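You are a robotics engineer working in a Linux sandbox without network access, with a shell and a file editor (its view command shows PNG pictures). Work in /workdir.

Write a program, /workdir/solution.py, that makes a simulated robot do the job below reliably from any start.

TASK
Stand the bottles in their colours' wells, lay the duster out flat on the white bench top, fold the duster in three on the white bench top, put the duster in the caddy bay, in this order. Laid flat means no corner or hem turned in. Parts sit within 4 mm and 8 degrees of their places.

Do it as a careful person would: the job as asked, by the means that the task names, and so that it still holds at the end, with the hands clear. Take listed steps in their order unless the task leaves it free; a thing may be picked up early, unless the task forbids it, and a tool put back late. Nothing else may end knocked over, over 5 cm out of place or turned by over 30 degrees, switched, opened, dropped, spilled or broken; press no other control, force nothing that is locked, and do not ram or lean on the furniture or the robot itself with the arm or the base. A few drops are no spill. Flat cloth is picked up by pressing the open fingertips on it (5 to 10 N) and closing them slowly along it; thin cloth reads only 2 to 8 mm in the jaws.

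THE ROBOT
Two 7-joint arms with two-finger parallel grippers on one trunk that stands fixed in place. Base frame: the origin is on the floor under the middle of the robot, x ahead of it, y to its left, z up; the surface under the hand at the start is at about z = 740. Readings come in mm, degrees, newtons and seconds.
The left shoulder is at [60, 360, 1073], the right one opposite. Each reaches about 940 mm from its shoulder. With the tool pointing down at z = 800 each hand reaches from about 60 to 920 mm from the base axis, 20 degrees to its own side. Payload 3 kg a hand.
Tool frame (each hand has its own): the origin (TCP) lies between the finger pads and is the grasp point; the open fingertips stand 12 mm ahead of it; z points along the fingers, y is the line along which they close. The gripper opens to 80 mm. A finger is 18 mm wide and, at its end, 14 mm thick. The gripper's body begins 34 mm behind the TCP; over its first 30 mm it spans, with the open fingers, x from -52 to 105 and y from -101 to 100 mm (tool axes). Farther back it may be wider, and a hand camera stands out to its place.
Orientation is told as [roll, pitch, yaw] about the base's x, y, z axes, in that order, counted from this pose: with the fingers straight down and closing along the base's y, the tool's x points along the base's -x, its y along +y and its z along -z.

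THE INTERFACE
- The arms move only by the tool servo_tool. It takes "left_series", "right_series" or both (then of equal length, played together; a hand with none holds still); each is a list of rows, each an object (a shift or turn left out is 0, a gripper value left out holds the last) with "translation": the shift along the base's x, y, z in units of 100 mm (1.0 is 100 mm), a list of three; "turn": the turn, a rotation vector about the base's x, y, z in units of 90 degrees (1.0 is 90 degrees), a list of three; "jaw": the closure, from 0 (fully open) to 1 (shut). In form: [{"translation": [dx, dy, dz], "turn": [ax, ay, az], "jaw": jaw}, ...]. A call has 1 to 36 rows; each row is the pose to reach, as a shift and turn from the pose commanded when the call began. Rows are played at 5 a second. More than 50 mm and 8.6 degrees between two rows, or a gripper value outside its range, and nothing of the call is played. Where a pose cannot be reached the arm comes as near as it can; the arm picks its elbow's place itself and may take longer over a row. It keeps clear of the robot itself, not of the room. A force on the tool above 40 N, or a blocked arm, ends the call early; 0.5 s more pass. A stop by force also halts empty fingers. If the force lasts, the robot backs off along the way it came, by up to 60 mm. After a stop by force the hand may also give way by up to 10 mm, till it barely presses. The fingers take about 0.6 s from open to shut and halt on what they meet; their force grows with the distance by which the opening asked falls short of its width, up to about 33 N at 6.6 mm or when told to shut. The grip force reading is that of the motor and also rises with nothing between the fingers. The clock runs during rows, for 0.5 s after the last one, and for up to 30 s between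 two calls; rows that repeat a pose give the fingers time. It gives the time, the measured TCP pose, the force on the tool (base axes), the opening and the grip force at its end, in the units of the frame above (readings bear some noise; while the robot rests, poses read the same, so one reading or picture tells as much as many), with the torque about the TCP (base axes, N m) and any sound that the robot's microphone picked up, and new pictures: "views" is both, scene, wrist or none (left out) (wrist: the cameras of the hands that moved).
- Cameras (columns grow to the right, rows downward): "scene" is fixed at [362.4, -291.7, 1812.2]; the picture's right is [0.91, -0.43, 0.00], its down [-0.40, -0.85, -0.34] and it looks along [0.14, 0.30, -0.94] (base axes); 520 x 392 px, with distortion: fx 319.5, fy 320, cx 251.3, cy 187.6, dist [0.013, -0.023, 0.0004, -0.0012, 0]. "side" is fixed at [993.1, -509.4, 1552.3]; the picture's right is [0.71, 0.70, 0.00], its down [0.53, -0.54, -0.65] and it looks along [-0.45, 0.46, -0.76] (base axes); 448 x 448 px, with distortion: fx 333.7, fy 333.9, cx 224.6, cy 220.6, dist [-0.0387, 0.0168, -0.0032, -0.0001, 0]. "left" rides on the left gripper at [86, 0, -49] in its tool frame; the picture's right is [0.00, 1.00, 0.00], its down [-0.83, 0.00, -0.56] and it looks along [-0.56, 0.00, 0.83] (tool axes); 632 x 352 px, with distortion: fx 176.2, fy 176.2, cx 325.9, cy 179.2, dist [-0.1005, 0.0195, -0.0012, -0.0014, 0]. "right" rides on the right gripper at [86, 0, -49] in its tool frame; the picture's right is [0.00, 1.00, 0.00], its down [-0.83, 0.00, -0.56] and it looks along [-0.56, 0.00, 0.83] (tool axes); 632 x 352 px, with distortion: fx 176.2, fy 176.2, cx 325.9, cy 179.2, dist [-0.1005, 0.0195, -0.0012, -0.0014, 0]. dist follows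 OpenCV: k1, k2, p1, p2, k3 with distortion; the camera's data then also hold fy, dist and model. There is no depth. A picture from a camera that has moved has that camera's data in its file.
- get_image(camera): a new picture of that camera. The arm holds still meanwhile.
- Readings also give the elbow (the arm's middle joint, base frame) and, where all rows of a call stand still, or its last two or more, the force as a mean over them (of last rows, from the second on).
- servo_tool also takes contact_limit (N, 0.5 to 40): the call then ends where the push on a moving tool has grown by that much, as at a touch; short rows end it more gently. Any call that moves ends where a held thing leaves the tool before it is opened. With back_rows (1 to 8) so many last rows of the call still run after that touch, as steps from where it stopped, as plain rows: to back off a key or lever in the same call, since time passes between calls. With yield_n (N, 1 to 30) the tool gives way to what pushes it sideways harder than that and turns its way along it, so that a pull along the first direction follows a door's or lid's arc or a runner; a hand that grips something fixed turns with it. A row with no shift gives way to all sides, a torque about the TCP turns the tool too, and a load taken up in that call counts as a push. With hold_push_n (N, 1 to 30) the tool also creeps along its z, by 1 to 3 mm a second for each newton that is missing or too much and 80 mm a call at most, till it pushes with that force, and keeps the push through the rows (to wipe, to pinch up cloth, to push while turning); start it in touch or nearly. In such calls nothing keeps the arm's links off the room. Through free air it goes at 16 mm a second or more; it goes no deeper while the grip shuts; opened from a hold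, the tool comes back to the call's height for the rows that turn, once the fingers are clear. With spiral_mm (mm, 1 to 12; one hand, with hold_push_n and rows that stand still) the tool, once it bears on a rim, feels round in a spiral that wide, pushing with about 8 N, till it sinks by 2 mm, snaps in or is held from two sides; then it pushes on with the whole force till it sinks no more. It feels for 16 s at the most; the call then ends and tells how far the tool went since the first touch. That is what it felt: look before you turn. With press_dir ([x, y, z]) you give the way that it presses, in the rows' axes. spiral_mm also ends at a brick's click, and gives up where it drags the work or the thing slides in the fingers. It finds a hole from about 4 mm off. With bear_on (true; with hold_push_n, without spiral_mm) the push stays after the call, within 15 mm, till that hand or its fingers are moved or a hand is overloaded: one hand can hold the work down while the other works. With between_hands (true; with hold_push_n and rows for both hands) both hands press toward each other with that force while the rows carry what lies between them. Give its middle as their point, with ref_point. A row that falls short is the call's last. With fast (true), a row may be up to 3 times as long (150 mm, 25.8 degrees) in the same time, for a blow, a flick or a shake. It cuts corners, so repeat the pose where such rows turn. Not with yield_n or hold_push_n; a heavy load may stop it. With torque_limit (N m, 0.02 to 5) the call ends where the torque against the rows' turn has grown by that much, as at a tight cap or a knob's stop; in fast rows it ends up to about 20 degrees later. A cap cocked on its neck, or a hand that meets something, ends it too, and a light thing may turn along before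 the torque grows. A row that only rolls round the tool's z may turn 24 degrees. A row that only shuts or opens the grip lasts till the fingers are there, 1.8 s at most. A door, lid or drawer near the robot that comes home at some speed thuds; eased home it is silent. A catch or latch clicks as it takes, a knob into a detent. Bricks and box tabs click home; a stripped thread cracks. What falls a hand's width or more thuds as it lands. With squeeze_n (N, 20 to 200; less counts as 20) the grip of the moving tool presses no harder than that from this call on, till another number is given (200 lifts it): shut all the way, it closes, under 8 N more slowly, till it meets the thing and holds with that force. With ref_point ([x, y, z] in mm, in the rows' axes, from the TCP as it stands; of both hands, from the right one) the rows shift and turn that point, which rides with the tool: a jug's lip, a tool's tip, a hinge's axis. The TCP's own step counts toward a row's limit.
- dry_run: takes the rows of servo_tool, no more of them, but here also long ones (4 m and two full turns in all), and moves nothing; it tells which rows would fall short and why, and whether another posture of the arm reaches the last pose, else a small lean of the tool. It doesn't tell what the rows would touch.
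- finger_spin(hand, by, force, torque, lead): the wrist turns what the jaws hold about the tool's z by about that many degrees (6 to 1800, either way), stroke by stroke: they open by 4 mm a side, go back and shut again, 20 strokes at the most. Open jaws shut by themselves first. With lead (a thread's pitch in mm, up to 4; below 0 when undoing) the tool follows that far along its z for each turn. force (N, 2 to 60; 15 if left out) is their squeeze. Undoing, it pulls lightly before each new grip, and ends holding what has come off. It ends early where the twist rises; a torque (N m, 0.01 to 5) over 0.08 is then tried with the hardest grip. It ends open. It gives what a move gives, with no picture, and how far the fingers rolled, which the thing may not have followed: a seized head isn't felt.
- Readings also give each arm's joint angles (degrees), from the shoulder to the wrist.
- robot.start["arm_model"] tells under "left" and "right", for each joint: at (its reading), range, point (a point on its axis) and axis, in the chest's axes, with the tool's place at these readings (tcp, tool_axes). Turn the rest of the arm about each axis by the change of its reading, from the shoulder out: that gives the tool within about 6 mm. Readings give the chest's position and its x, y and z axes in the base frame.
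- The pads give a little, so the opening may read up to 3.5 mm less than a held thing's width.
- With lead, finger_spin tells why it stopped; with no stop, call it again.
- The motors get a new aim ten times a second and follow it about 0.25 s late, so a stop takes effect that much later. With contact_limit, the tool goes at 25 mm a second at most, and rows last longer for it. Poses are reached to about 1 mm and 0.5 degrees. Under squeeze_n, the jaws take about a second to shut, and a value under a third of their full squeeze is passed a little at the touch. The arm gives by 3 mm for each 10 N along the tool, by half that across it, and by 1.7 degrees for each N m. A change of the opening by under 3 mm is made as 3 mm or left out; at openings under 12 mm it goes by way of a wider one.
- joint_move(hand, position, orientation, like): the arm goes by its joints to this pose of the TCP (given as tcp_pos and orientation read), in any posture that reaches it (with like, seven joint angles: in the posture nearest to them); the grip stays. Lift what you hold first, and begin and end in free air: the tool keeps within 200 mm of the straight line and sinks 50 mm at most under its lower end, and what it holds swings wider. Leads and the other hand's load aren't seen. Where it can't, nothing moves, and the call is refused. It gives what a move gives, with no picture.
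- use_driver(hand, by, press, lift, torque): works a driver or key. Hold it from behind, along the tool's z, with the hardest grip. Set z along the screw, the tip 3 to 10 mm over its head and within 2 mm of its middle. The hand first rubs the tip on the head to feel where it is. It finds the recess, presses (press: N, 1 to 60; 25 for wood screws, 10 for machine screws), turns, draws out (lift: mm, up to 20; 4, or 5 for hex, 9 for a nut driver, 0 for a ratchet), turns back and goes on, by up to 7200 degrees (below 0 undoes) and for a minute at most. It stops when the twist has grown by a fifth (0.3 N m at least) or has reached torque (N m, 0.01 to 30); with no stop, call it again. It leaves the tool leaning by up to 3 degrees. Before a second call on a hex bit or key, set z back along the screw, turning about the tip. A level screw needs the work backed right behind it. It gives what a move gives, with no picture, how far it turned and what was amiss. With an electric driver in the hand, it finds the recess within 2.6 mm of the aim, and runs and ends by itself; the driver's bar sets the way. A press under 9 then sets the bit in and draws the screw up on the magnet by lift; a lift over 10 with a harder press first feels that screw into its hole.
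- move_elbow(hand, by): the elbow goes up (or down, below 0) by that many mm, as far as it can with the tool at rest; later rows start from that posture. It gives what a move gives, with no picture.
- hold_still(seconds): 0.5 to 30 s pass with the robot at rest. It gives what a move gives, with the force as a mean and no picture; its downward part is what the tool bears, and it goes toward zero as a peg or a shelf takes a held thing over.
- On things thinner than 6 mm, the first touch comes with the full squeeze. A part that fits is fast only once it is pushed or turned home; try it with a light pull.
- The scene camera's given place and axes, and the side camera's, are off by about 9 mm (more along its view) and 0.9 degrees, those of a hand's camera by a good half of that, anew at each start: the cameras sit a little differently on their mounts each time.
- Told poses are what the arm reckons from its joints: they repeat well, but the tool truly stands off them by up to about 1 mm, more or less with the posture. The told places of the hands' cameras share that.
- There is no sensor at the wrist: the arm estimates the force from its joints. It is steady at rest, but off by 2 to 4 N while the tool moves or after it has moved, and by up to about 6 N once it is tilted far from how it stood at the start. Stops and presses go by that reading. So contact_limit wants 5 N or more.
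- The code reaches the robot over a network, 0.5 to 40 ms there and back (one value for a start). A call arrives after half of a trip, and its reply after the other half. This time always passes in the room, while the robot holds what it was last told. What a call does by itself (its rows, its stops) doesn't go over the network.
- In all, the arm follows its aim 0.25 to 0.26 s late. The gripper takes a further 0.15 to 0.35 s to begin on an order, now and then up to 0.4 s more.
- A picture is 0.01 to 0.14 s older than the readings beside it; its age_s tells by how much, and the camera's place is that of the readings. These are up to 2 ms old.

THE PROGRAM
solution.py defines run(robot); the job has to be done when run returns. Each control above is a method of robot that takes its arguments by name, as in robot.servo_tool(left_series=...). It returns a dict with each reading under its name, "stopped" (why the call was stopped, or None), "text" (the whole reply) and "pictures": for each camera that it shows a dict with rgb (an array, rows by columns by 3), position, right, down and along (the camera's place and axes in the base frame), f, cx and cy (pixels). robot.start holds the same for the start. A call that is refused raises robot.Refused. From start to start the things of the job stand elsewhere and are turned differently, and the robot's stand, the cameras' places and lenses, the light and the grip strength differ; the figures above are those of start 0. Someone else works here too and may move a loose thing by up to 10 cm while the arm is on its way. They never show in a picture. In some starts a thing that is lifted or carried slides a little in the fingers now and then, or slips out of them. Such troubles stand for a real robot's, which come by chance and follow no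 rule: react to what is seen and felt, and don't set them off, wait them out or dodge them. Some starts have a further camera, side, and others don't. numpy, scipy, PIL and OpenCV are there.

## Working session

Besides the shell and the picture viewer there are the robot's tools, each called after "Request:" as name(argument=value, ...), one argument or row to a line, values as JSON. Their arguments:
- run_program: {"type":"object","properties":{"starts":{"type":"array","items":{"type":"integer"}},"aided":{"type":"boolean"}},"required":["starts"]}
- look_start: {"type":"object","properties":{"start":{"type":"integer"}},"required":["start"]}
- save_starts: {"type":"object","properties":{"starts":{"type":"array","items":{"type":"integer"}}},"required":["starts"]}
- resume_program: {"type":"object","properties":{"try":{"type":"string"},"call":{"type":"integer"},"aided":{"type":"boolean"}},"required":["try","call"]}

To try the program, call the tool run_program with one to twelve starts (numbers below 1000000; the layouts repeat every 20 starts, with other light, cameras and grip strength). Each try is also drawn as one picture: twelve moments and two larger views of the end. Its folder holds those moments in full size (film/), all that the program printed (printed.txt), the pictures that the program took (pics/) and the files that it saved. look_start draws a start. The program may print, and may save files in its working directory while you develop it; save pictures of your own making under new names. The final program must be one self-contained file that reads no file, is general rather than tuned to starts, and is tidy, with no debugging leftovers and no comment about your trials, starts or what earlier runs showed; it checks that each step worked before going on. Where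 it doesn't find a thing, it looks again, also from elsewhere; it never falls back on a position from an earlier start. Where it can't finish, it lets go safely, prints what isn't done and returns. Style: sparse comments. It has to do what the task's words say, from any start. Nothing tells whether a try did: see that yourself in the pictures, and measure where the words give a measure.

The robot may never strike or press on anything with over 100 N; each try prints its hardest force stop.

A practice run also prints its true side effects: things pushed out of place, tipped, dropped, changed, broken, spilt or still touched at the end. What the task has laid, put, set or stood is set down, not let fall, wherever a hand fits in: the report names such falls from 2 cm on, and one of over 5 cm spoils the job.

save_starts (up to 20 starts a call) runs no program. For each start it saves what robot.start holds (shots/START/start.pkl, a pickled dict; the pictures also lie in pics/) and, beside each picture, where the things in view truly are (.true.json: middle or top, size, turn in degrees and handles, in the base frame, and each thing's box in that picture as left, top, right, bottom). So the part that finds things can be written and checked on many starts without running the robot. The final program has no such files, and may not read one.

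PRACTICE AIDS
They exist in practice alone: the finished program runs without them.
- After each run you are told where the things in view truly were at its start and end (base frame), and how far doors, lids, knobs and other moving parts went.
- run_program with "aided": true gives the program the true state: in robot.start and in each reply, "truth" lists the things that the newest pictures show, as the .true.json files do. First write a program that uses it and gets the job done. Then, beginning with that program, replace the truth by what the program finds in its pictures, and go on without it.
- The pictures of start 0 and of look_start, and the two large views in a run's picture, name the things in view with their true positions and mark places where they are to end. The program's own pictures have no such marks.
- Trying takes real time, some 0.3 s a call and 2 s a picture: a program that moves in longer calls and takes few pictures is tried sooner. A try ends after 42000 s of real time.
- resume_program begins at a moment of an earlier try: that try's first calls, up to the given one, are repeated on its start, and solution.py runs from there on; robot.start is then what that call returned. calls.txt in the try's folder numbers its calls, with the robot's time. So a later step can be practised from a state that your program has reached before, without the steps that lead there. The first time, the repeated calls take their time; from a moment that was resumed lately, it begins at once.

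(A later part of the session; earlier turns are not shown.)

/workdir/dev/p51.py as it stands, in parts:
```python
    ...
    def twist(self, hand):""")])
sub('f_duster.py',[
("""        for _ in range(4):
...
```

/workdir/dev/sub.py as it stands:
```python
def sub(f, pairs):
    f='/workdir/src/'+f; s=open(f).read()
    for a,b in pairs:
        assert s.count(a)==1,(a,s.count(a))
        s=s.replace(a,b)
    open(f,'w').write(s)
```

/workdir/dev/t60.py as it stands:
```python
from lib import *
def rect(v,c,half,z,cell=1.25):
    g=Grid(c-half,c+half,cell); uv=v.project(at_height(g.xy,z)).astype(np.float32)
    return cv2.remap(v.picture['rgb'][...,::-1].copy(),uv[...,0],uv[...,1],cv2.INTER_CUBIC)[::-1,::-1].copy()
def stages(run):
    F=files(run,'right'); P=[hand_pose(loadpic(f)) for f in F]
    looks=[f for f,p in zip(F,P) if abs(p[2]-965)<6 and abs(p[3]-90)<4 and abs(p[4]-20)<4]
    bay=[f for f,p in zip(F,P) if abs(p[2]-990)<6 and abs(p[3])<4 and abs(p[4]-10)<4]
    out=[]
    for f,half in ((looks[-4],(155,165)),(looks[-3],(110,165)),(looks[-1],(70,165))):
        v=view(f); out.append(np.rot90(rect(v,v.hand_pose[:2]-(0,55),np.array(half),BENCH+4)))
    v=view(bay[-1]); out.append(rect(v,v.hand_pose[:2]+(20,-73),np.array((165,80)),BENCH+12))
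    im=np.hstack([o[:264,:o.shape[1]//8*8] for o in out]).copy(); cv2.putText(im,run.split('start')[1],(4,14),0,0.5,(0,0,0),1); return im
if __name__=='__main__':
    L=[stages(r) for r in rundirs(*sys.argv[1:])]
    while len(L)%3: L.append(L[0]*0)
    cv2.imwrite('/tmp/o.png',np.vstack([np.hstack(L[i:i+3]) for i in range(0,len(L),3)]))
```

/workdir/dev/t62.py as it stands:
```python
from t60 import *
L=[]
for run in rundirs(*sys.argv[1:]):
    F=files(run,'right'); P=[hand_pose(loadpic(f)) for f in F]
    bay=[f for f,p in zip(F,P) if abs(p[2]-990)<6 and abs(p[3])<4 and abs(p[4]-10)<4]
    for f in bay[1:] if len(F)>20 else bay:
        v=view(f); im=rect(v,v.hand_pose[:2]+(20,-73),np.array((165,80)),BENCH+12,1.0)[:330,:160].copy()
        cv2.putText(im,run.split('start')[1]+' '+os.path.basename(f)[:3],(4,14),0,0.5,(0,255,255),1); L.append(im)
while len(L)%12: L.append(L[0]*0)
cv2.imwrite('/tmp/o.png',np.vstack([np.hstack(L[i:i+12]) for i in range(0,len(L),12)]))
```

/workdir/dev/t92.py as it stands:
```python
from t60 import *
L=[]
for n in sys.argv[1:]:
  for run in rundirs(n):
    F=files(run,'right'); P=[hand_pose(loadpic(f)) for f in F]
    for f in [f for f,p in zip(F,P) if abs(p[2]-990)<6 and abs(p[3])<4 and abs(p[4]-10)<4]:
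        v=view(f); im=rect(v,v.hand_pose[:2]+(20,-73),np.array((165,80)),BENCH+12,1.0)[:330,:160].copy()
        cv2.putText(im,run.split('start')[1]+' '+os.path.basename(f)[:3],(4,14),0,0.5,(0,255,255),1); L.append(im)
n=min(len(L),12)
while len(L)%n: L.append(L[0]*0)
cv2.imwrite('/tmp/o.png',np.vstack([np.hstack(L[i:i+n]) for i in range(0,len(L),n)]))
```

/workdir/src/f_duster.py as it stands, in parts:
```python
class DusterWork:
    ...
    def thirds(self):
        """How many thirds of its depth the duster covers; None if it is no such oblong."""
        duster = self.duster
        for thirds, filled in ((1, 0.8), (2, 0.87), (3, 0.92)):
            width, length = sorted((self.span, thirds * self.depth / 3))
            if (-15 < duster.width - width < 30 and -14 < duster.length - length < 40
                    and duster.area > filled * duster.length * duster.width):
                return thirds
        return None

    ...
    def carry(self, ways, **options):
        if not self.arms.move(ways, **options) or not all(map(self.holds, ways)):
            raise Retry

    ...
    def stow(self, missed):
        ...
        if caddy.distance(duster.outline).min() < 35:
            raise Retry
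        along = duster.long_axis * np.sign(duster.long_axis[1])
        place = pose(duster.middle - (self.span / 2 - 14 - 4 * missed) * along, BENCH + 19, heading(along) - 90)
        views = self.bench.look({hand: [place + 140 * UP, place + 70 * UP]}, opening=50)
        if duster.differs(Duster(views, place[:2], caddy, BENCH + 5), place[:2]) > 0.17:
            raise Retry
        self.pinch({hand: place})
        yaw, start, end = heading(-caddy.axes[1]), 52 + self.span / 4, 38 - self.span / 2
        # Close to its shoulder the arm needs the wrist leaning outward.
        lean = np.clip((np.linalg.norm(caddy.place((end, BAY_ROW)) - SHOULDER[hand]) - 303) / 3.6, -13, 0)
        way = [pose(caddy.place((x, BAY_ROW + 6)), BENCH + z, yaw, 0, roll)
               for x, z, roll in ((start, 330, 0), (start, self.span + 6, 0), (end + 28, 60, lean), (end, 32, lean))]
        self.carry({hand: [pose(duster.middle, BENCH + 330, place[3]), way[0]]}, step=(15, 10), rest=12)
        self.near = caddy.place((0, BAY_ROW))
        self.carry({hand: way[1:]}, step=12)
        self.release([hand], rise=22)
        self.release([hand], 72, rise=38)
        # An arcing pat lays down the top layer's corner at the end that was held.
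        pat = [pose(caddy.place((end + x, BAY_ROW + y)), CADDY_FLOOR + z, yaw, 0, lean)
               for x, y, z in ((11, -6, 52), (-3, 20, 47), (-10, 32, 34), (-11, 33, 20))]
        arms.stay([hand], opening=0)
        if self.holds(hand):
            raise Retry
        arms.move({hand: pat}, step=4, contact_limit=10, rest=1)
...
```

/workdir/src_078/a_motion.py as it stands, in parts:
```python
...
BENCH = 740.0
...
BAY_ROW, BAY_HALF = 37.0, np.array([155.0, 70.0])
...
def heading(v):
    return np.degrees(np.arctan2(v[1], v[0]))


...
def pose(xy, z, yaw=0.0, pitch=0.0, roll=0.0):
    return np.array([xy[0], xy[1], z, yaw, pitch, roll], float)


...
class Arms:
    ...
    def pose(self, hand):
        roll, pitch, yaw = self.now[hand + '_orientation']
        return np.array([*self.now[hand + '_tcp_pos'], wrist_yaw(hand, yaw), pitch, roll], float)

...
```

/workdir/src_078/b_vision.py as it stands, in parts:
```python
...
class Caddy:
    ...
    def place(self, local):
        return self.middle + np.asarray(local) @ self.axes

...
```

Request:
resume_program(
  try="078_start268",
  call=255,
  aided=true,
)

```text
start 268: the program ran to its end; ended at 637 s after 17 calls; force stops 0; side effects: none; picture: runs/091_start268/film.png
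truly, at the start (base frame, mm): glass cleaner bottle middle [546.0, 294.0, 818.0], turned -12.0 degrees; bath cleaner bottle middle [801.0, 349.0, 818.0], turned -156.0 degrees; wood polish bottle middle [567.0, 383.0, 818.0], turned 20.0 degrees; air freshener bottle middle [677.0, 252.0, 818.0], turned 51.0 degrees; duster middle [573.0, 108.0, 755.0], its own corners [[589.0, 142.0, 742.0], [671.0, 48.0, 742.0], [567.0, -18.0, 742.0], [459.0, 121.0, 748.0]], 44% lying open; white bench top top [795.0, -100.0, 740.0], turned -90.0 degrees; caddy bay top [625.0, -363.0, 744.0], turned -90.0 degrees; caddy middle [625.0, -400.0, 767.0], turned -90.0 degrees
truly, at the end (base frame, mm): glass cleaner bottle middle [741.0, -475.0, 822.0], turned -9.0 degrees; bath cleaner bottle middle [664.0, -473.0, 822.0], turned -153.0 degrees; wood polish bottle middle [587.0, -474.0, 822.0], turned 26.0 degrees; air freshener bottle middle [509.0, -474.0, 822.0], turned 45.0 degrees; duster middle [625.0, -367.0, 752.0], its own corners [[757.0, -327.0, 754.0], [750.0, -376.0, 762.0], [499.0, -367.0, 760.0], [497.0, -317.0, 754.0]], 33% lying open; white bench top top [795.0, -100.0, 740.0], turned -90.0 degrees; caddy bay top [625.0, -363.0, 744.0], turned -90.0 degrees; caddy middle [625.0, -400.0, 767.0], turned -90.0 degrees; caddy leaflet middle [1016.0, -62.0, 873.0], turned -94.0 degrees
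078_start268 1
hand 119 5 325 tail [117, 43, 82] [135, 12, 85] mid 123 1 208 | hand -97 6 29 tail [132, 36, 9] [125, -13, 18] mid 1 -3 9 | BAY [ 0. -0.] [-0. -4.] 266x89 a178 0.33;
```

Request:
resume_program(
  try="078_start263",
  call=259,
  aided=true,
)

```text
start 263: the program ran to its end; ended at 672 s after 17 calls; force stops 0; side effects: none; picture: runs/092_start263/film.png
truly, at the start (base frame, mm): glass cleaner bottle middle [556.0, 366.0, 818.0], turned 119.0 degrees; bath cleaner bottle middle [463.0, 292.0, 818.0], turned 82.0 degrees; wood polish bottle middle [276.0, 349.0, 818.0], turned 154.0 degrees; air freshener bottle middle [640.0, 155.0, 818.0], turned -7.0 degrees; duster middle [385.0, 106.0, 755.0], its own corners [[400.0, 152.0, 742.0], [493.0, 65.0, 742.0], [396.0, -5.0, 759.0], [280.0, 101.0, 750.0]], 41% lying open; white bench top top [595.0, -100.0, 740.0], turned -90.0 degrees; caddy bay top [425.0, -363.0, 744.0], turned -90.0 degrees; caddy leaflet middle [768.0, -122.0, 873.0], turned -101.0 degrees; caddy middle [425.0, -400.0, 767.0], turned -90.0 degrees
truly, at the end (base frame, mm): glass cleaner bottle middle [540.0, -475.0, 822.0], turned 119.0 degrees; bath cleaner bottle middle [463.0, -473.0, 822.0], turned 82.0 degrees; wood polish bottle middle [386.0, -473.0, 822.0], turned 154.0 degrees; air freshener bottle middle [309.0, -473.0, 822.0], turned -7.0 degrees; duster middle [430.0, -371.0, 753.0], its own corners [[558.0, -418.0, 766.0], [556.0, -363.0, 770.0], [304.0, -312.0, 767.0], [317.0, -377.0, 761.0]], 35% lying open; white bench top top [595.0, -100.0, 740.0], turned -90.0 degrees; caddy bay top [425.0, -363.0, 744.0], turned -90.0 degrees; caddy middle [425.0, -400.0, 767.0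], turned -90.0 degrees; caddy leaflet middle [768.0, -122.0, 873.0], turned -101.0 degrees
078_start263 0
hand 119 5 325 tail [154, -20, 61] [144, 27, 88] mid 117 -2 202 | hand -98 6 28 tail [131, -54, 22] [129, 1, 26] mid 3 -8 10 | BAY [ 4. -9.] [ 5. -8.] 274x87 a168 0.35;
```

Request:
resume_program(
  try="078_start271",
  call=226,
  aided=true,
)

```text
start 271: the program ran to its end; ended at 598 s after 17 calls; force stops 0; side effects: none; picture: runs/093_start271/film.png
truly, at the start (base frame, mm): glass cleaner bottle middle [327.0, 363.0, 818.0], turned -76.0 degrees; bath cleaner bottle middle [502.0, 230.0, 818.0], turned 71.0 degrees; wood polish bottle middle [531.0, 332.0, 818.0], turned -161.0 degrees; air freshener bottle middle [447.0, 352.0, 818.0], turned -42.0 degrees; duster middle [334.0, 175.0, 754.0], its own corners [[362.0, 176.0, 742.0], [434.0, 99.0, 742.0], [267.0, 57.0, 742.0], [236.0, 226.0, 749.0]], 48% lying open; white bench top top [595.0, 0.0, 740.0], turned -90.0 degrees; caddy bay top [425.0, -263.0, 744.0], turned -90.0 degrees; caddy leaflet middle [757.0, -30.0, 873.0], turned -102.0 degrees; caddy middle [425.0, -300.0, 767.0], turned -90.0 degrees
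truly, at the end (base frame, mm): glass cleaner bottle middle [541.0, -373.0, 822.0], turned -75.0 degrees; bath cleaner bottle middle [464.0, -373.0, 822.0], turned 71.0 degrees; wood polish bottle middle [386.0, -372.0, 822.0], turned -160.0 degrees; air freshener bottle middle [310.0, -375.0, 822.0], turned -43.0 degrees; duster middle [426.0, -247.0, 753.0], its own corners [[561.0, -215.0, 765.0], [559.0, -258.0, 756.0], [302.0, -273.0, 765.0], [300.0, -212.0, 754.0]], 35% lying open; white bench top top [595.0, 0.0, 740.0], turned -90.0 degrees; caddy bay top [425.0, -263.0, 744.0], turned -90.0 degrees; caddy middle [425.0, -300.0, 767.0], turned -90.0 degrees; caddy leaflet middle [757.0, -30.0, 873.0], turned -102.0 degrees
078_start271 1
hand 119 5 326 tail [149, 51, 76] [148, 5, 78] mid 129 16 209 | hand -98 6 28 tail [135, 48, 21] [132, 5, 13] mid 2 16 10 | BAY [ 1. 19.] [ 1. 16.] 276x90 a4 0.35;
```

Request:
resume_program(
  try="078_start266",
  call=265,
  aided=true,
)

```text
start 266: the program ran to its end; ended at 631 s after 17 calls; force stops 0; side effects: none; picture: runs/094_start266/film.png
truly, at the start (base frame, mm): glass cleaner bottle middle [374.0, 302.0, 818.0], turned -76.0 degrees; bath cleaner bottle middle [570.0, 158.0, 818.0], turned -136.0 degrees; wood polish bottle middle [755.0, 327.0, 818.0], turned -61.0 degrees; air freshener bottle middle [491.0, 305.0, 818.0], turned -178.0 degrees; duster middle [395.0, 160.0, 757.0], its own corners [[417.0, 168.0, 742.0], [485.0, 80.0, 742.0], [358.0, 66.0, 743.0], [295.0, 215.0, 748.0]], 43% lying open; white bench top top [645.0, -50.0, 740.0], turned -90.0 degrees; caddy bay top [475.0, -313.0, 744.0], turned -90.0 degrees; caddy middle [475.0, -350.0, 767.0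], turned -90.0 degrees; caddy leaflet middle [871.0, 15.0, 873.0], turned -84.0 degrees
truly, at the end (base frame, mm): glass cleaner bottle middle [591.0, -424.0, 822.0], turned -79.0 degrees; bath cleaner bottle middle [514.0, -424.0, 822.0], turned -136.0 degrees; wood polish bottle middle [438.0, -424.0, 822.0], turned -65.0 degrees; air freshener bottle middle [359.0, -425.0, 822.0], turned 171.0 degrees; duster middle [474.0, -302.0, 752.0], its own corners [[344.0, -333.0, 760.0], [344.0, -272.0, 770.0], [607.0, -267.0, 764.0], [602.0, -324.0, 755.0]], 34% lying open; white bench top top [645.0, -50.0, 740.0], turned -90.0 degrees; caddy bay top [475.0, -313.0, 744.0], turned -90.0 degrees; caddy middle [475.0, -350.0, 767.0], turned -90.0 degrees
078_start266 1
hand 120 6 326 tail [141, 75, 92] [156, 17, 91] mid 120 16 210 | hand -97 5 28 tail [131, 45, 20] [125, -10, 12] mid 0 10 9 | BAY [ 2. 10.] [-4. 10.] 269x87 a5 0.34;
```

```bash
cd /workdir/dev; python t92.py 91 92 93 94
```

```text
(no output)
```

View /tmp/o.png

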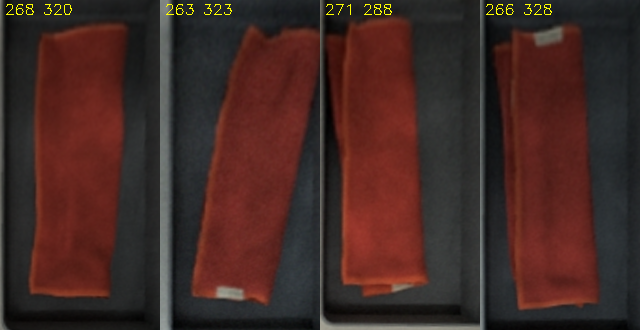

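```bash
cd /workdir/dev; python - <<'EOF'
from sub import sub
sub('f_duster.py',[
("        yaw, start, end = heading(-caddy.axes[1]), 52 + self.span / 4, 38 - self.span / 2\n",
 "        yaw, end = heading(-caddy.axes[1]), 37 - self.span / 2\n"),
("""        way = [pose(caddy.place((x, BAY_ROW + 6)), BENCH + z, yaw, 0, roll)
               for x, z, roll in ((start, 330, 0), (start, self.span + 6, 0), (end + 28, 60, lean), (end, 32, lean))]
        self.carry({hand: [pose(duster.middle, BENCH + 330, place[3]), way[0]]}, step=(15, 10), rest=12)
        self.near = caddy.place((0, BAY_ROW))
        self.carry({hand: way[1:]}, step=12)
""",
"""        # The hanging strip curls; drawn in over the bay's far rim, it comes to lie straight.
        way = [pose(caddy.place((x, BAY_ROW + 4)), BENCH + z, yaw, 0, roll)
               for x, z, roll in ((70, 330, 0), (174, 330, 0), (174, 272, 0), (end + 28, 55, lean), (end, 32, lean))]
        self.carry({hand: [pose(duster.middle, BENCH + 330, place[3]), *way[:2]]}, step=(15, 10, 10), rest=12)
        self.near = caddy.place((0, BAY_ROW))
        self.carry({hand: way[2:]}, step=12)
"""),
("-14 < duster.length - length < 40","-12 < duster.length - length < 40")])
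EOF
cd ..; ./build.sh
```

```text
1679 solution.py
```

Request:
run_program(
  starts=[272,273,274,275,276,277,278,279,283,285,291,288],
)

```text
start 272: the program ran to its end; ended at 572 s after 233 calls; force stops 0; side effects: none; picture: runs/095_start272/film.png
truly, at the start (base frame, mm): glass cleaner bottle middle [539.0, 233.0, 818.0], turned 73.0 degrees; bath cleaner bottle middle [606.0, 44.0, 818.0], turned 46.0 degrees; wood polish bottle middle [375.0, 305.0, 818.0], turned 122.0 degrees; air freshener bottle middle [736.0, 241.0, 818.0], turned -145.0 degrees; duster middle [506.0, -7.0, 756.0], its own corners [[508.0, 12.0, 742.0], [612.0, -66.0, 745.0], [427.0, -116.0, 742.0], [422.0, 40.0, 751.0]], 44% lying open; white bench top top [695.0, -150.0, 740.0], turned -90.0 degrees; caddy bay top [525.0, -413.0, 744.0], turned -90.0 degrees; caddy middle [525.0, -450.0, 767.0], turned -90.0 degrees; caddy leaflet middle [911.0, -226.0, 873.0], turned -88.0 degrees
truly, at the end (base frame, mm): glass cleaner bottle middle [641.0, -524.0, 822.0], turned 73.0 degrees; bath cleaner bottle middle [563.0, -524.0, 822.0], turned 45.0 degrees; wood polish bottle middle [488.0, -523.0, 822.0], turned -120.0 degrees; air freshener bottle middle [409.0, -523.0, 822.0], turned -146.0 degrees; duster middle [522.0, -412.0, 752.0], its own corners [[660.0, -393.0, 767.0], [649.0, -439.0, 762.0], [386.0, -436.0, 754.0], [400.0, -367.0, 760.0]], 35% lying open; white bench top top [695.0, -150.0, 740.0], turned -90.0 degrees; caddy bay top [525.0, -413.0, 744.0], turned -90.0 degrees; caddy middle [525.0, -450.0, 767.0], turned -90.0 degrees

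start 273: the program ran to its end; ended at 736 s after 304 calls; force stops 0; side effects: none; picture: runs/095_start273/film.png
truly, at the start (base frame, mm): glass cleaner bottle middle [394.0, 397.0, 818.0], turned 15.0 degrees; bath cleaner bottle middle [486.0, 406.0, 818.0], turned 85.0 degrees; wood polish bottle middle [738.0, 207.0, 818.0], turned -18.0 degrees; air freshener bottle middle [596.0, 270.0, 818.0], turned -74.0 degrees; duster middle [362.0, 47.0, 755.0], its own corners [[392.0, 46.0, 743.0], [452.0, -39.0, 744.0], [336.0, -47.0, 742.0], [262.0, 98.0, 751.0]], 44% lying open; white bench top top [595.0, -100.0, 740.0], turned -90.0 degrees; caddy bay top [425.0, -363.0, 744.0], turned -90.0 degrees; caddy leaflet middle [738.0, -209.0, 873.0], turned -82.0 degrees
truly, at the end (base frame, mm): glass cleaner bottle middle [540.0, -473.0, 822.0], turned 15.0 degrees; bath cleaner bottle middle [463.0, -474.0, 822.0], turned 83.0 degrees; wood polish bottle middle [386.0, -473.0, 822.0], turned -18.0 degrees; air freshener bottle middle [309.0, -473.0, 822.0], turned -74.0 degrees; duster middle [425.0, -364.0, 751.0], its own corners [[551.0, -401.0, 759.0], [551.0, -365.0, 777.0], [303.0, -330.0, 770.0], [293.0, -381.0, 751.0]], 36% lying open; white bench top top [595.0, -100.0, 740.0], turned -90.0 degrees; caddy bay top [425.0, -363.0, 744.0], turned -90.0 degrees; caddy middle [425.0, -400.0, 767.0], turned -90.0 degrees

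start 274: the program ran to its end; ended at 573 s after 247 calls; force stops 0; side effects: none; picture: runs/095_start274/film.png
truly, at the start (base frame, mm): glass cleaner bottle middle [567.0, 467.0, 818.0], turned 15.0 degrees; bath cleaner bottle middle [678.0, 294.0, 818.0], turned 91.0 degrees; wood polish bottle middle [825.0, 348.0, 818.0], turned 26.0 degrees; air freshener bottle middle [443.0, 402.0, 818.0], turned 13.0 degrees; duster middle [450.0, 167.0, 757.0], its own corners [[473.0, 179.0, 743.0], [548.0, 95.0, 742.0], [421.0, 68.0, 745.0], [361.0, 220.0, 748.0]], 41% lying open; white bench top top [695.0, 0.0, 740.0], turned -90.0 degrees; caddy bay top [525.0, -263.0, 744.0], turned -90.0 degrees; caddy middle [525.0, -300.0, 767.0], turned -90.0 degrees; caddy leaflet middle [899.0, 48.0, 873.0], turned -104.0 degrees
truly, at the end (base frame, mm): glass cleaner bottle middle [641.0, -374.0, 822.0], turned 15.0 degrees; bath cleaner bottle middle [562.0, -373.0, 822.0], turned 91.0 degrees; wood polish bottle middle [487.0, -372.0, 822.0], turned 26.0 degrees; air freshener bottle middle [409.0, -374.0, 822.0], turned 13.0 degrees; duster middle [526.0, -265.0, 751.0], its own corners [[655.0, -248.0, 766.0], [658.0, -289.0, 764.0], [394.0, -296.0, 755.0], [395.0, -255.0, 766.0]], 39% lying open; white bench top top [695.0, 0.0, 740.0], turned -90.0 degrees; caddy bay top [525.0, -263.0, 744.0], turned -90.0 degrees; caddy middle [525.0, -300.0, 767.0], turned -90.0 degrees

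start 275: the program ran to its end; ended at 634 s after 285 calls; force stops 0; side effects: none; picture: runs/095_start275/film.png
truly, at the start (base frame, mm): glass cleaner bottle middle [630.0, 417.0, 818.0], turned -8.0 degrees; bath cleaner bottle middle [709.0, 202.0, 818.0], turned 172.0 degrees; wood polish bottle middle [492.0, 295.0, 818.0], turned -65.0 degrees; air freshener bottle middle [401.0, 354.0, 818.0], turned -165.0 degrees; duster middle [420.0, 162.0, 755.0], its own corners [[451.0, 169.0, 742.0], [526.0, 97.0, 742.0], [404.0, 49.0, 743.0], [309.0, 189.0, 748.0]], 46% lying open; white bench top top [645.0, -50.0, 740.0], turned -90.0 degrees; caddy bay top [475.0, -313.0, 744.0], turned -90.0 degrees; caddy leaflet middle [837.0, -136.0, 873.0], turned -100.0 degrees; caddy middle [475.0, -350.0, 767.0], turned -90.0 degrees
truly, at the end (base frame, mm): glass cleaner bottle middle [589.0, -423.0, 822.0], turned -9.0 degrees; bath cleaner bottle middle [513.0, -423.0, 822.0], turned 172.0 degrees; wood polish bottle middle [436.0, -423.0, 822.0], turned -65.0 degrees; air freshener bottle middle [358.0, -424.0, 822.0], turned -164.0 degrees; duster middle [475.0, -311.0, 751.0], its own corners [[608.0, -284.0, 769.0], [607.0, -339.0, 753.0], [343.0, -338.0, 755.0], [348.0, -267.0, 761.0]], 36% lying open; white bench top top [645.0, -50.0, 740.0], turned -90.0 degrees; caddy bay top [475.0, -313.0, 744.0], turned -90.0 degrees; caddy middle [475.0, -350.0, 767.0], turned -90.0 degrees

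start 276: the program ran to its end; ended at 603 s after 256 calls; force stops 0; side effects: none; picture: runs/095_start276/film.png
truly, at the start (base frame, mm): glass cleaner bottle middle [380.0, 334.0, 818.0], turned -148.0 degrees; bath cleaner bottle middle [619.0, 225.0, 818.0], turned 110.0 degrees; wood polish bottle middle [470.0, 312.0, 818.0], turned -44.0 degrees; air freshener bottle middle [874.0, 231.0, 818.0], turned 177.0 degrees; duster middle [454.0, 60.0, 755.0], its own corners [[477.0, 62.0, 742.0], [545.0, -25.0, 742.0], [403.0, -46.0, 755.0], [353.0, 121.0, 748.0]], 45% lying open; white bench top top [695.0, -100.0, 740.0], turned -90.0 degrees; caddy bay top [525.0, -363.0, 744.0], turned -90.0 degrees; caddy leaflet middle [899.0, -192.0, 873.0], turned -75.0 degrees; caddy middle [525.0, -400.0, 767.0], turned -90.0 degrees
truly, at the end (base frame, mm): glass cleaner bottle middle [640.0, -474.0, 822.0], turned -150.0 degrees; bath cleaner bottle middle [563.0, -473.0, 822.0], turned 110.0 degrees; wood polish bottle middle [486.0, -473.0, 822.0], turned -44.0 degrees; air freshener bottle middle [408.0, -474.0, 822.0], turned 178.0 degrees; duster middle [529.0, -373.0, 753.0], its own corners [[657.0, -324.0, 753.0], [660.0, -375.0, 769.0], [418.0, -355.0, 758.0], [393.0, -321.0, 749.0]], 38% lying open; white bench top top [695.0, -100.0, 740.0], turned -90.0 degrees; caddy bay top [525.0, -363.0, 744.0], turned -90.0 degrees; caddy middle [525.0, -400.0, 767.0], turned -90.0 degrees

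start 277: the program ran to its end; ended at 542 s after 233 calls; force stops 0; side effects: none; picture: runs/095_start277/film.png
truly, at the start (base frame, mm): glass cleaner bottle middle [484.0, 456.0, 818.0], turned -68.0 degrees; bath cleaner bottle middle [737.0, 263.0, 818.0], turned 115.0 degrees; wood polish bottle middle [624.0, 287.0, 818.0], turned 175.0 degrees; air freshener bottle middle [715.0, 359.0, 818.0], turned -178.0 degrees; duster middle [522.0, 130.0, 756.0], its own corners [[556.0, 141.0, 742.0], [620.0, 51.0, 742.0], [473.0, 20.0, 763.0], [423.0, 191.0, 742.0]], 45% lying open; white bench top top [695.0, -50.0, 740.0], turned -90.0 degrees; caddy bay top [525.0, -313.0, 744.0], turned -90.0 degrees; caddy middle [525.0, -350.0, 767.0], turned -90.0 degrees; caddy leaflet middle [849.0, -167.0, 873.0], turned -97.0 degrees
truly, at the end (base frame, mm): glass cleaner bottle middle [640.0, -424.0, 822.0], turned -67.0 degrees; bath cleaner bottle middle [563.0, -423.0, 822.0], turned 114.0 degrees; wood polish bottle middle [486.0, -423.0, 822.0], turned 175.0 degrees; air freshener bottle middle [408.0, -424.0, 822.0], turned -179.0 degrees; duster middle [526.0, -313.0, 752.0], its own corners [[396.0, -336.0, 754.0], [398.0, -277.0, 765.0], [661.0, -287.0, 763.0], [650.0, -341.0, 760.0]], 35% lying open; white bench top top [695.0, -50.0, 740.0], turned -90.0 degrees; caddy bay top [525.0, -313.0, 744.0], turned -90.0 degrees; caddy middle [525.0, -350.0, 767.0], turned -90.0 degrees

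start 278: the program ran to its end; ended at 606 s after 258 calls; force stops 0; side effects: none; picture: runs/095_start278/film.png
truly, at the start (base frame, mm): glass cleaner bottle middle [457.0, 200.0, 818.0], turned -142.0 degrees; bath cleaner bottle middle [670.0, 401.0, 818.0], turned -149.0 degrees; wood polish bottle middle [527.0, 292.0, 818.0], turned 136.0 degrees; air freshener bottle middle [653.0, 237.0, 818.0], turned 63.0 degrees; duster middle [353.0, 86.0, 753.0], its own corners [[397.0, 83.0, 743.0], [440.0, -5.0, 742.0], [279.0, -34.0, 742.0], [263.0, 164.0, 742.0]], 52% lying open; white bench top top [595.0, -100.0, 740.0], turned -90.0 degrees; caddy bay top [425.0, -363.0, 744.0], turned -90.0 degrees; caddy leaflet middle [747.0, -106.0, 873.0], turned -104.0 degrees; caddy middle [425.0, -400.0, 767.0], turned -90.0 degrees
truly, at the end (base frame, mm): glass cleaner bottle middle [540.0, -473.0, 822.0], turned -138.0 degrees; bath cleaner bottle middle [463.0, -473.0, 822.0], turned -153.0 degrees; wood polish bottle middle [387.0, -474.0, 822.0], turned 135.0 degrees; air freshener bottle middle [308.0, -474.0, 822.0], turned 68.0 degrees; duster middle [427.0, -365.0, 751.0], its own corners [[560.0, -362.0, 768.0], [555.0, -401.0, 759.0], [292.0, -387.0, 753.0], [305.0, -331.0, 761.0]], 37% lying open; white bench top top [595.0, -100.0, 740.0], turned -90.0 degrees; caddy bay top [425.0, -363.0, 744.0], turned -90.0 degrees; caddy middle [425.0, -400.0, 767.0], turned -90.0 degrees

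start 279: the program ran to its end; ended at 760 s after 285 calls; force stops 0; side effects: none; picture: runs/095_start279/film.png
truly, at the start (base frame, mm): glass cleaner bottle middle [584.0, 275.0, 818.0], turned -162.0 degrees; bath cleaner bottle middle [512.0, 158.0, 818.0], turned -90.0 degrees; wood polish bottle middle [609.0, 151.0, 818.0], turned -92.0 degrees; air freshener bottle middle [386.0, 244.0, 818.0], turned -123.0 degrees; duster middle [388.0, 73.0, 756.0], its own corners [[420.0, 82.0, 742.0], [492.0, 2.0, 742.0], [363.0, -29.0, 750.0], [285.0, 121.0, 745.0]], 45% lying open; white bench top top [645.0, -100.0, 740.0], turned -90.0 degrees; caddy bay top [475.0, -363.0, 744.0], turned -90.0 degrees; caddy leaflet middle [794.0, -153.0, 873.0], turned -78.0 degrees; caddy middle [475.0, -400.0, 767.0], turned -90.0 degrees
truly, at the end (base frame, mm): glass cleaner bottle middle [591.0, -474.0, 822.0], turned -162.0 degrees; bath cleaner bottle middle [514.0, -473.0, 822.0], turned -90.0 degrees; wood polish bottle middle [437.0, -473.0, 822.0], turned -93.0 degrees; air freshener bottle middle [359.0, -474.0, 822.0], turned -121.0 degrees; duster middle [476.0, -362.0, 752.0], its own corners [[608.0, -348.0, 767.0], [603.0, -391.0, 765.0], [342.0, -385.0, 763.0], [350.0, -324.0, 758.0]], 35% lying open; white bench top top [645.0, -100.0, 740.0], turned -90.0 degrees; caddy bay top [475.0, -363.0, 744.0], turned -90.0 degrees; caddy middle [475.0, -400.0, 767.0], turned -90.0 degrees

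start 283: the program ran to its end; ended at 529 s after 227 calls; force stops 0; side effects: none; picture: runs/095_start283/film.png
truly, at the start (base frame, mm): glass cleaner bottle middle [556.0, 366.0, 818.0], turned 119.0 degrees; bath cleaner bottle middle [463.0, 292.0, 818.0], turned 82.0 degrees; wood polish bottle middle [276.0, 349.0, 818.0], turned 154.0 degrees; air freshener bottle middle [640.0, 155.0, 818.0], turned -7.0 degrees; duster middle [385.0, 106.0, 755.0], its own corners [[400.0, 152.0, 742.0], [493.0, 65.0, 742.0], [396.0, -5.0, 759.0], [280.0, 101.0, 750.0]], 41% lying open; white bench top top [595.0, -100.0, 740.0], turned -90.0 degrees; caddy bay top [425.0, -363.0, 744.0], turned -90.0 degrees; caddy leaflet middle [768.0, -122.0, 873.0], turned -101.0 degrees; caddy middle [425.0, -400.0, 767.0], turned -90.0 degrees
truly, at the end (base frame, mm): glass cleaner bottle middle [540.0, -473.0, 822.0], turned 117.0 degrees; bath cleaner bottle middle [463.0, -474.0, 822.0], turned 81.0 degrees; wood polish bottle middle [387.0, -474.0, 822.0], turned 153.0 degrees; air freshener bottle middle [309.0, -475.0, 822.0], turned -9.0 degrees; duster middle [425.0, -362.0, 751.0], its own corners [[557.0, -325.0, 765.0], [558.0, -388.0, 756.0], [294.0, -388.0, 751.0], [294.0, -327.0, 757.0]], 34% lying open; white bench top top [595.0, -100.0, 740.0], turned -90.0 degrees; caddy bay top [425.0, -363.0, 744.0], turned -90.0 degrees; caddy middle [425.0, -400.0, 767.0], turned -90.0 degrees

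start 285: the program ran to its end; ended at 543 s after 237 calls; force stops 0; side effects: none; picture: runs/095_start285/film.png
truly, at the start (base frame, mm): glass cleaner bottle middle [846.0, 174.0, 818.0], turned 12.0 degrees; bath cleaner bottle middle [736.0, 193.0, 818.0], turned -5.0 degrees; wood polish bottle middle [820.0, 306.0, 818.0], turned 50.0 degrees; air freshener bottle middle [554.0, 375.0, 818.0], turned 136.0 degrees; duster middle [498.0, 157.0, 755.0], its own corners [[524.0, 152.0, 742.0], [591.0, 76.0, 742.0], [441.0, 40.0, 742.0], [390.0, 212.0, 748.0]], 46% lying open; white bench top top [745.0, -50.0, 740.0], turned -90.0 degrees; caddy bay top [575.0, -313.0, 744.0], turned -90.0 degrees; caddy middle [575.0, -350.0, 767.0], turned -90.0 degrees
truly, at the end (base frame, mm): glass cleaner bottle middle [690.0, -424.0, 822.0], turned 12.0 degrees; bath cleaner bottle middle [613.0, -424.0, 822.0], turned -8.0 degrees; wood polish bottle middle [536.0, -423.0, 822.0], turned 48.0 degrees; air freshener bottle middle [458.0, -424.0, 822.0], turned 136.0 degrees; duster middle [575.0, -310.0, 752.0], its own corners [[440.0, -325.0, 760.0], [447.0, -278.0, 771.0], [705.0, -272.0, 771.0], [697.0, -330.0, 766.0]], 36% lying open; white bench top top [745.0, -50.0, 740.0], turned -90.0 degrees; caddy bay top [575.0, -313.0, 744.0], turned -90.0 degrees; caddy middle [575.0, -350.0, 767.0], turned -90.0 degrees

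start 291: the program ran to its end; ended at 587 s after 245 calls; force stops 0; side effects: none; picture: runs/095_start291/film.png
truly, at the start (base frame, mm): glass cleaner bottle middle [327.0, 363.0, 818.0], turned -76.0 degrees; bath cleaner bottle middle [502.0, 230.0, 818.0], turned 71.0 degrees; wood polish bottle middle [530.0, 332.0, 818.0], turned -161.0 degrees; air freshener bottle middle [447.0, 352.0, 818.0], turned -42.0 degrees; duster middle [334.0, 175.0, 754.0], its own corners [[361.0, 176.0, 742.0], [434.0, 99.0, 742.0], [267.0, 57.0, 742.0], [236.0, 226.0, 749.0]], 48% lying open; white bench top top [595.0, 0.0, 740.0], turned -90.0 degrees; caddy bay top [425.0, -263.0, 744.0], turned -90.0 degrees; caddy leaflet middle [757.0, -30.0, 873.0], turned -102.0 degrees; caddy middle [425.0, -300.0, 767.0], turned -90.0 degrees
truly, at the end (base frame, mm): glass cleaner bottle middle [541.0, -373.0, 822.0], turned -75.0 degrees; bath cleaner bottle middle [463.0, -373.0, 822.0], turned 71.0 degrees; wood polish bottle middle [387.0, -373.0, 822.0], turned -159.0 degrees; air freshener bottle middle [309.0, -374.0, 822.0], turned -42.0 degrees; duster middle [424.0, -262.0, 751.0], its own corners [[557.0, -243.0, 767.0], [555.0, -294.0, 754.0], [291.0, -283.0, 763.0], [297.0, -223.0, 758.0]], 35% lying open; white bench top top [595.0, 0.0, 740.0], turned -90.0 degrees; caddy bay top [425.0, -263.0, 744.0], turned -90.0 degrees; caddy middle [425.0, -300.0, 767.0], turned -90.0 degrees

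start 288: the program ran to its end; ended at 1429 s after 582 calls; force stops 0; side effects: none; picture: runs/095_start288/film.png
truly, at the start (base frame, mm): glass cleaner bottle middle [546.0, 293.0, 818.0], turned -12.0 degrees; bath cleaner bottle middle [801.0, 349.0, 818.0], turned -156.0 degrees; wood polish bottle middle [567.0, 383.0, 818.0], turned 20.0 degrees; air freshener bottle middle [678.0, 252.0, 818.0], turned 51.0 degrees; duster middle [573.0, 108.0, 755.0], its own corners [[589.0, 142.0, 742.0], [671.0, 48.0, 742.0], [567.0, -18.0, 742.0], [459.0, 121.0, 748.0]], 44% lying open; white bench top top [795.0, -100.0, 740.0], turned -90.0 degrees; caddy bay top [625.0, -363.0, 744.0], turned -90.0 degrees; caddy middle [625.0, -400.0, 767.0], turned -90.0 degrees
truly, at the end (base frame, mm): glass cleaner bottle middle [741.0, -473.0, 822.0], turned -9.0 degrees; bath cleaner bottle middle [664.0, -473.0, 822.0], turned -153.0 degrees; wood polish bottle middle [587.0, -473.0, 822.0], turned 25.0 degrees; air freshener bottle middle [509.0, -473.0, 822.0], turned 47.0 degrees; duster middle [624.0, -360.0, 752.0], its own corners [[760.0, -330.0, 766.0], [745.0, -385.0, 763.0], [488.0, -387.0, 758.0], [497.0, -319.0, 765.0]], 36% lying open; white bench top top [795.0, -100.0, 740.0], turned -90.0 degrees; caddy bay top [625.0, -363.0, 744.0], turned -90.0 degrees; caddy middle [625.0, -400.0, 767.0], turned -90.0 degrees
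```

```bash
cd /workdir; cp -r src src_095; cp solution.py solution_095.py; cat runs/095_*/printed.txt; cd dev; python t60.py 95
```

```text
(no output)
```

View /tmp/o.png

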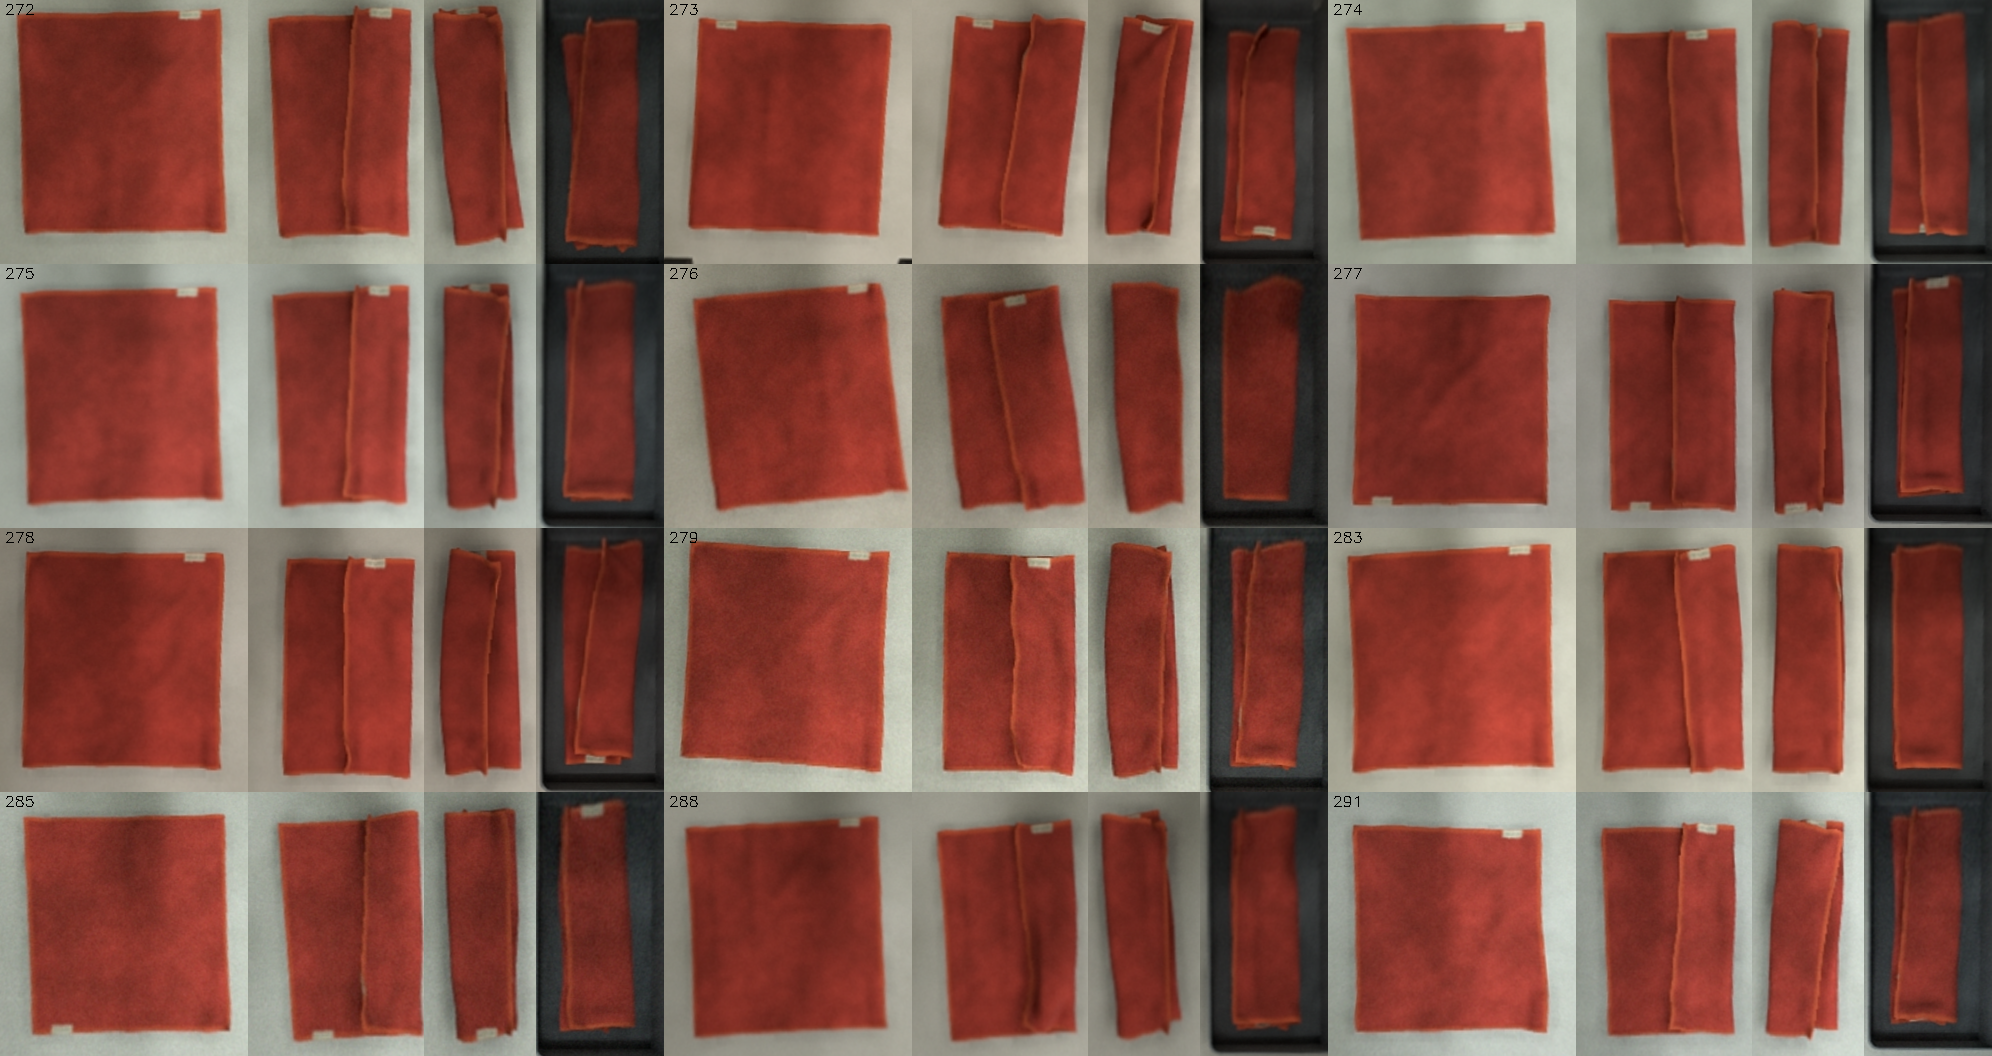

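```bash
cd /workdir/dev; cat t70.py; python t70.py 95 288; python t62.py 95 276 288 274; cp /tmp/o.png /tmp/o3.png; cat t81.py; python t81.py 95 276
```

```text
from t60 import *
rows=[]
for run in rundirs(*sys.argv[1:]):
    F=files(run,'right'); P=[hand_pose(loadpic(f)) for f in F]; L=[]
    for f,p in zip(F,P):
        if abs(p[2]-965)<6 and abs(p[3]-90)<4 and abs(p[4]-20)<4: im=rect(view(f),p[:2]-(0,55),165,BENCH+4,3.0)
        elif abs(p[2]-990)<6 and abs(p[3])<4 and abs(p[4]-10)<4: im=rect(view(f),p[:2]+(20,-73),165,BENCH+12,3.0)
        else: continue
        im=im[:110,:110].copy(); cv2.putText(im,os.path.basename(f)[:3] if L else run[-3:],(2,10),0,0.35,(255,0,0),1); L.append(im)
    while len(L)%18: L.append(L[0]*0)
    rows+=[np.hstack(L[i:i+18]) for i in range(0,len(L),18)]
cv2.imwrite('/tmp/o2.png',np.vstack(rows))
from lib import *
L=[]
for run in rundirs(*sys.argv[1:]):
    f=files(run,'right')[-1]; im=cv2.imread(f); L.append(cv2.resize(im[20:260,230:420],None,fx=2.5,fy=2.5,interpolation=cv2.INTER_CUBIC))
im=np.hstack(L); cv2.imwrite('/tmp/o.png',np.clip(im*1.5,0,255))[ WARN:0@0.264] global loadsave.cpp:1063 imwrite_ Unsupported depth image for selected encoder is fallbacked to CV_8U.
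```

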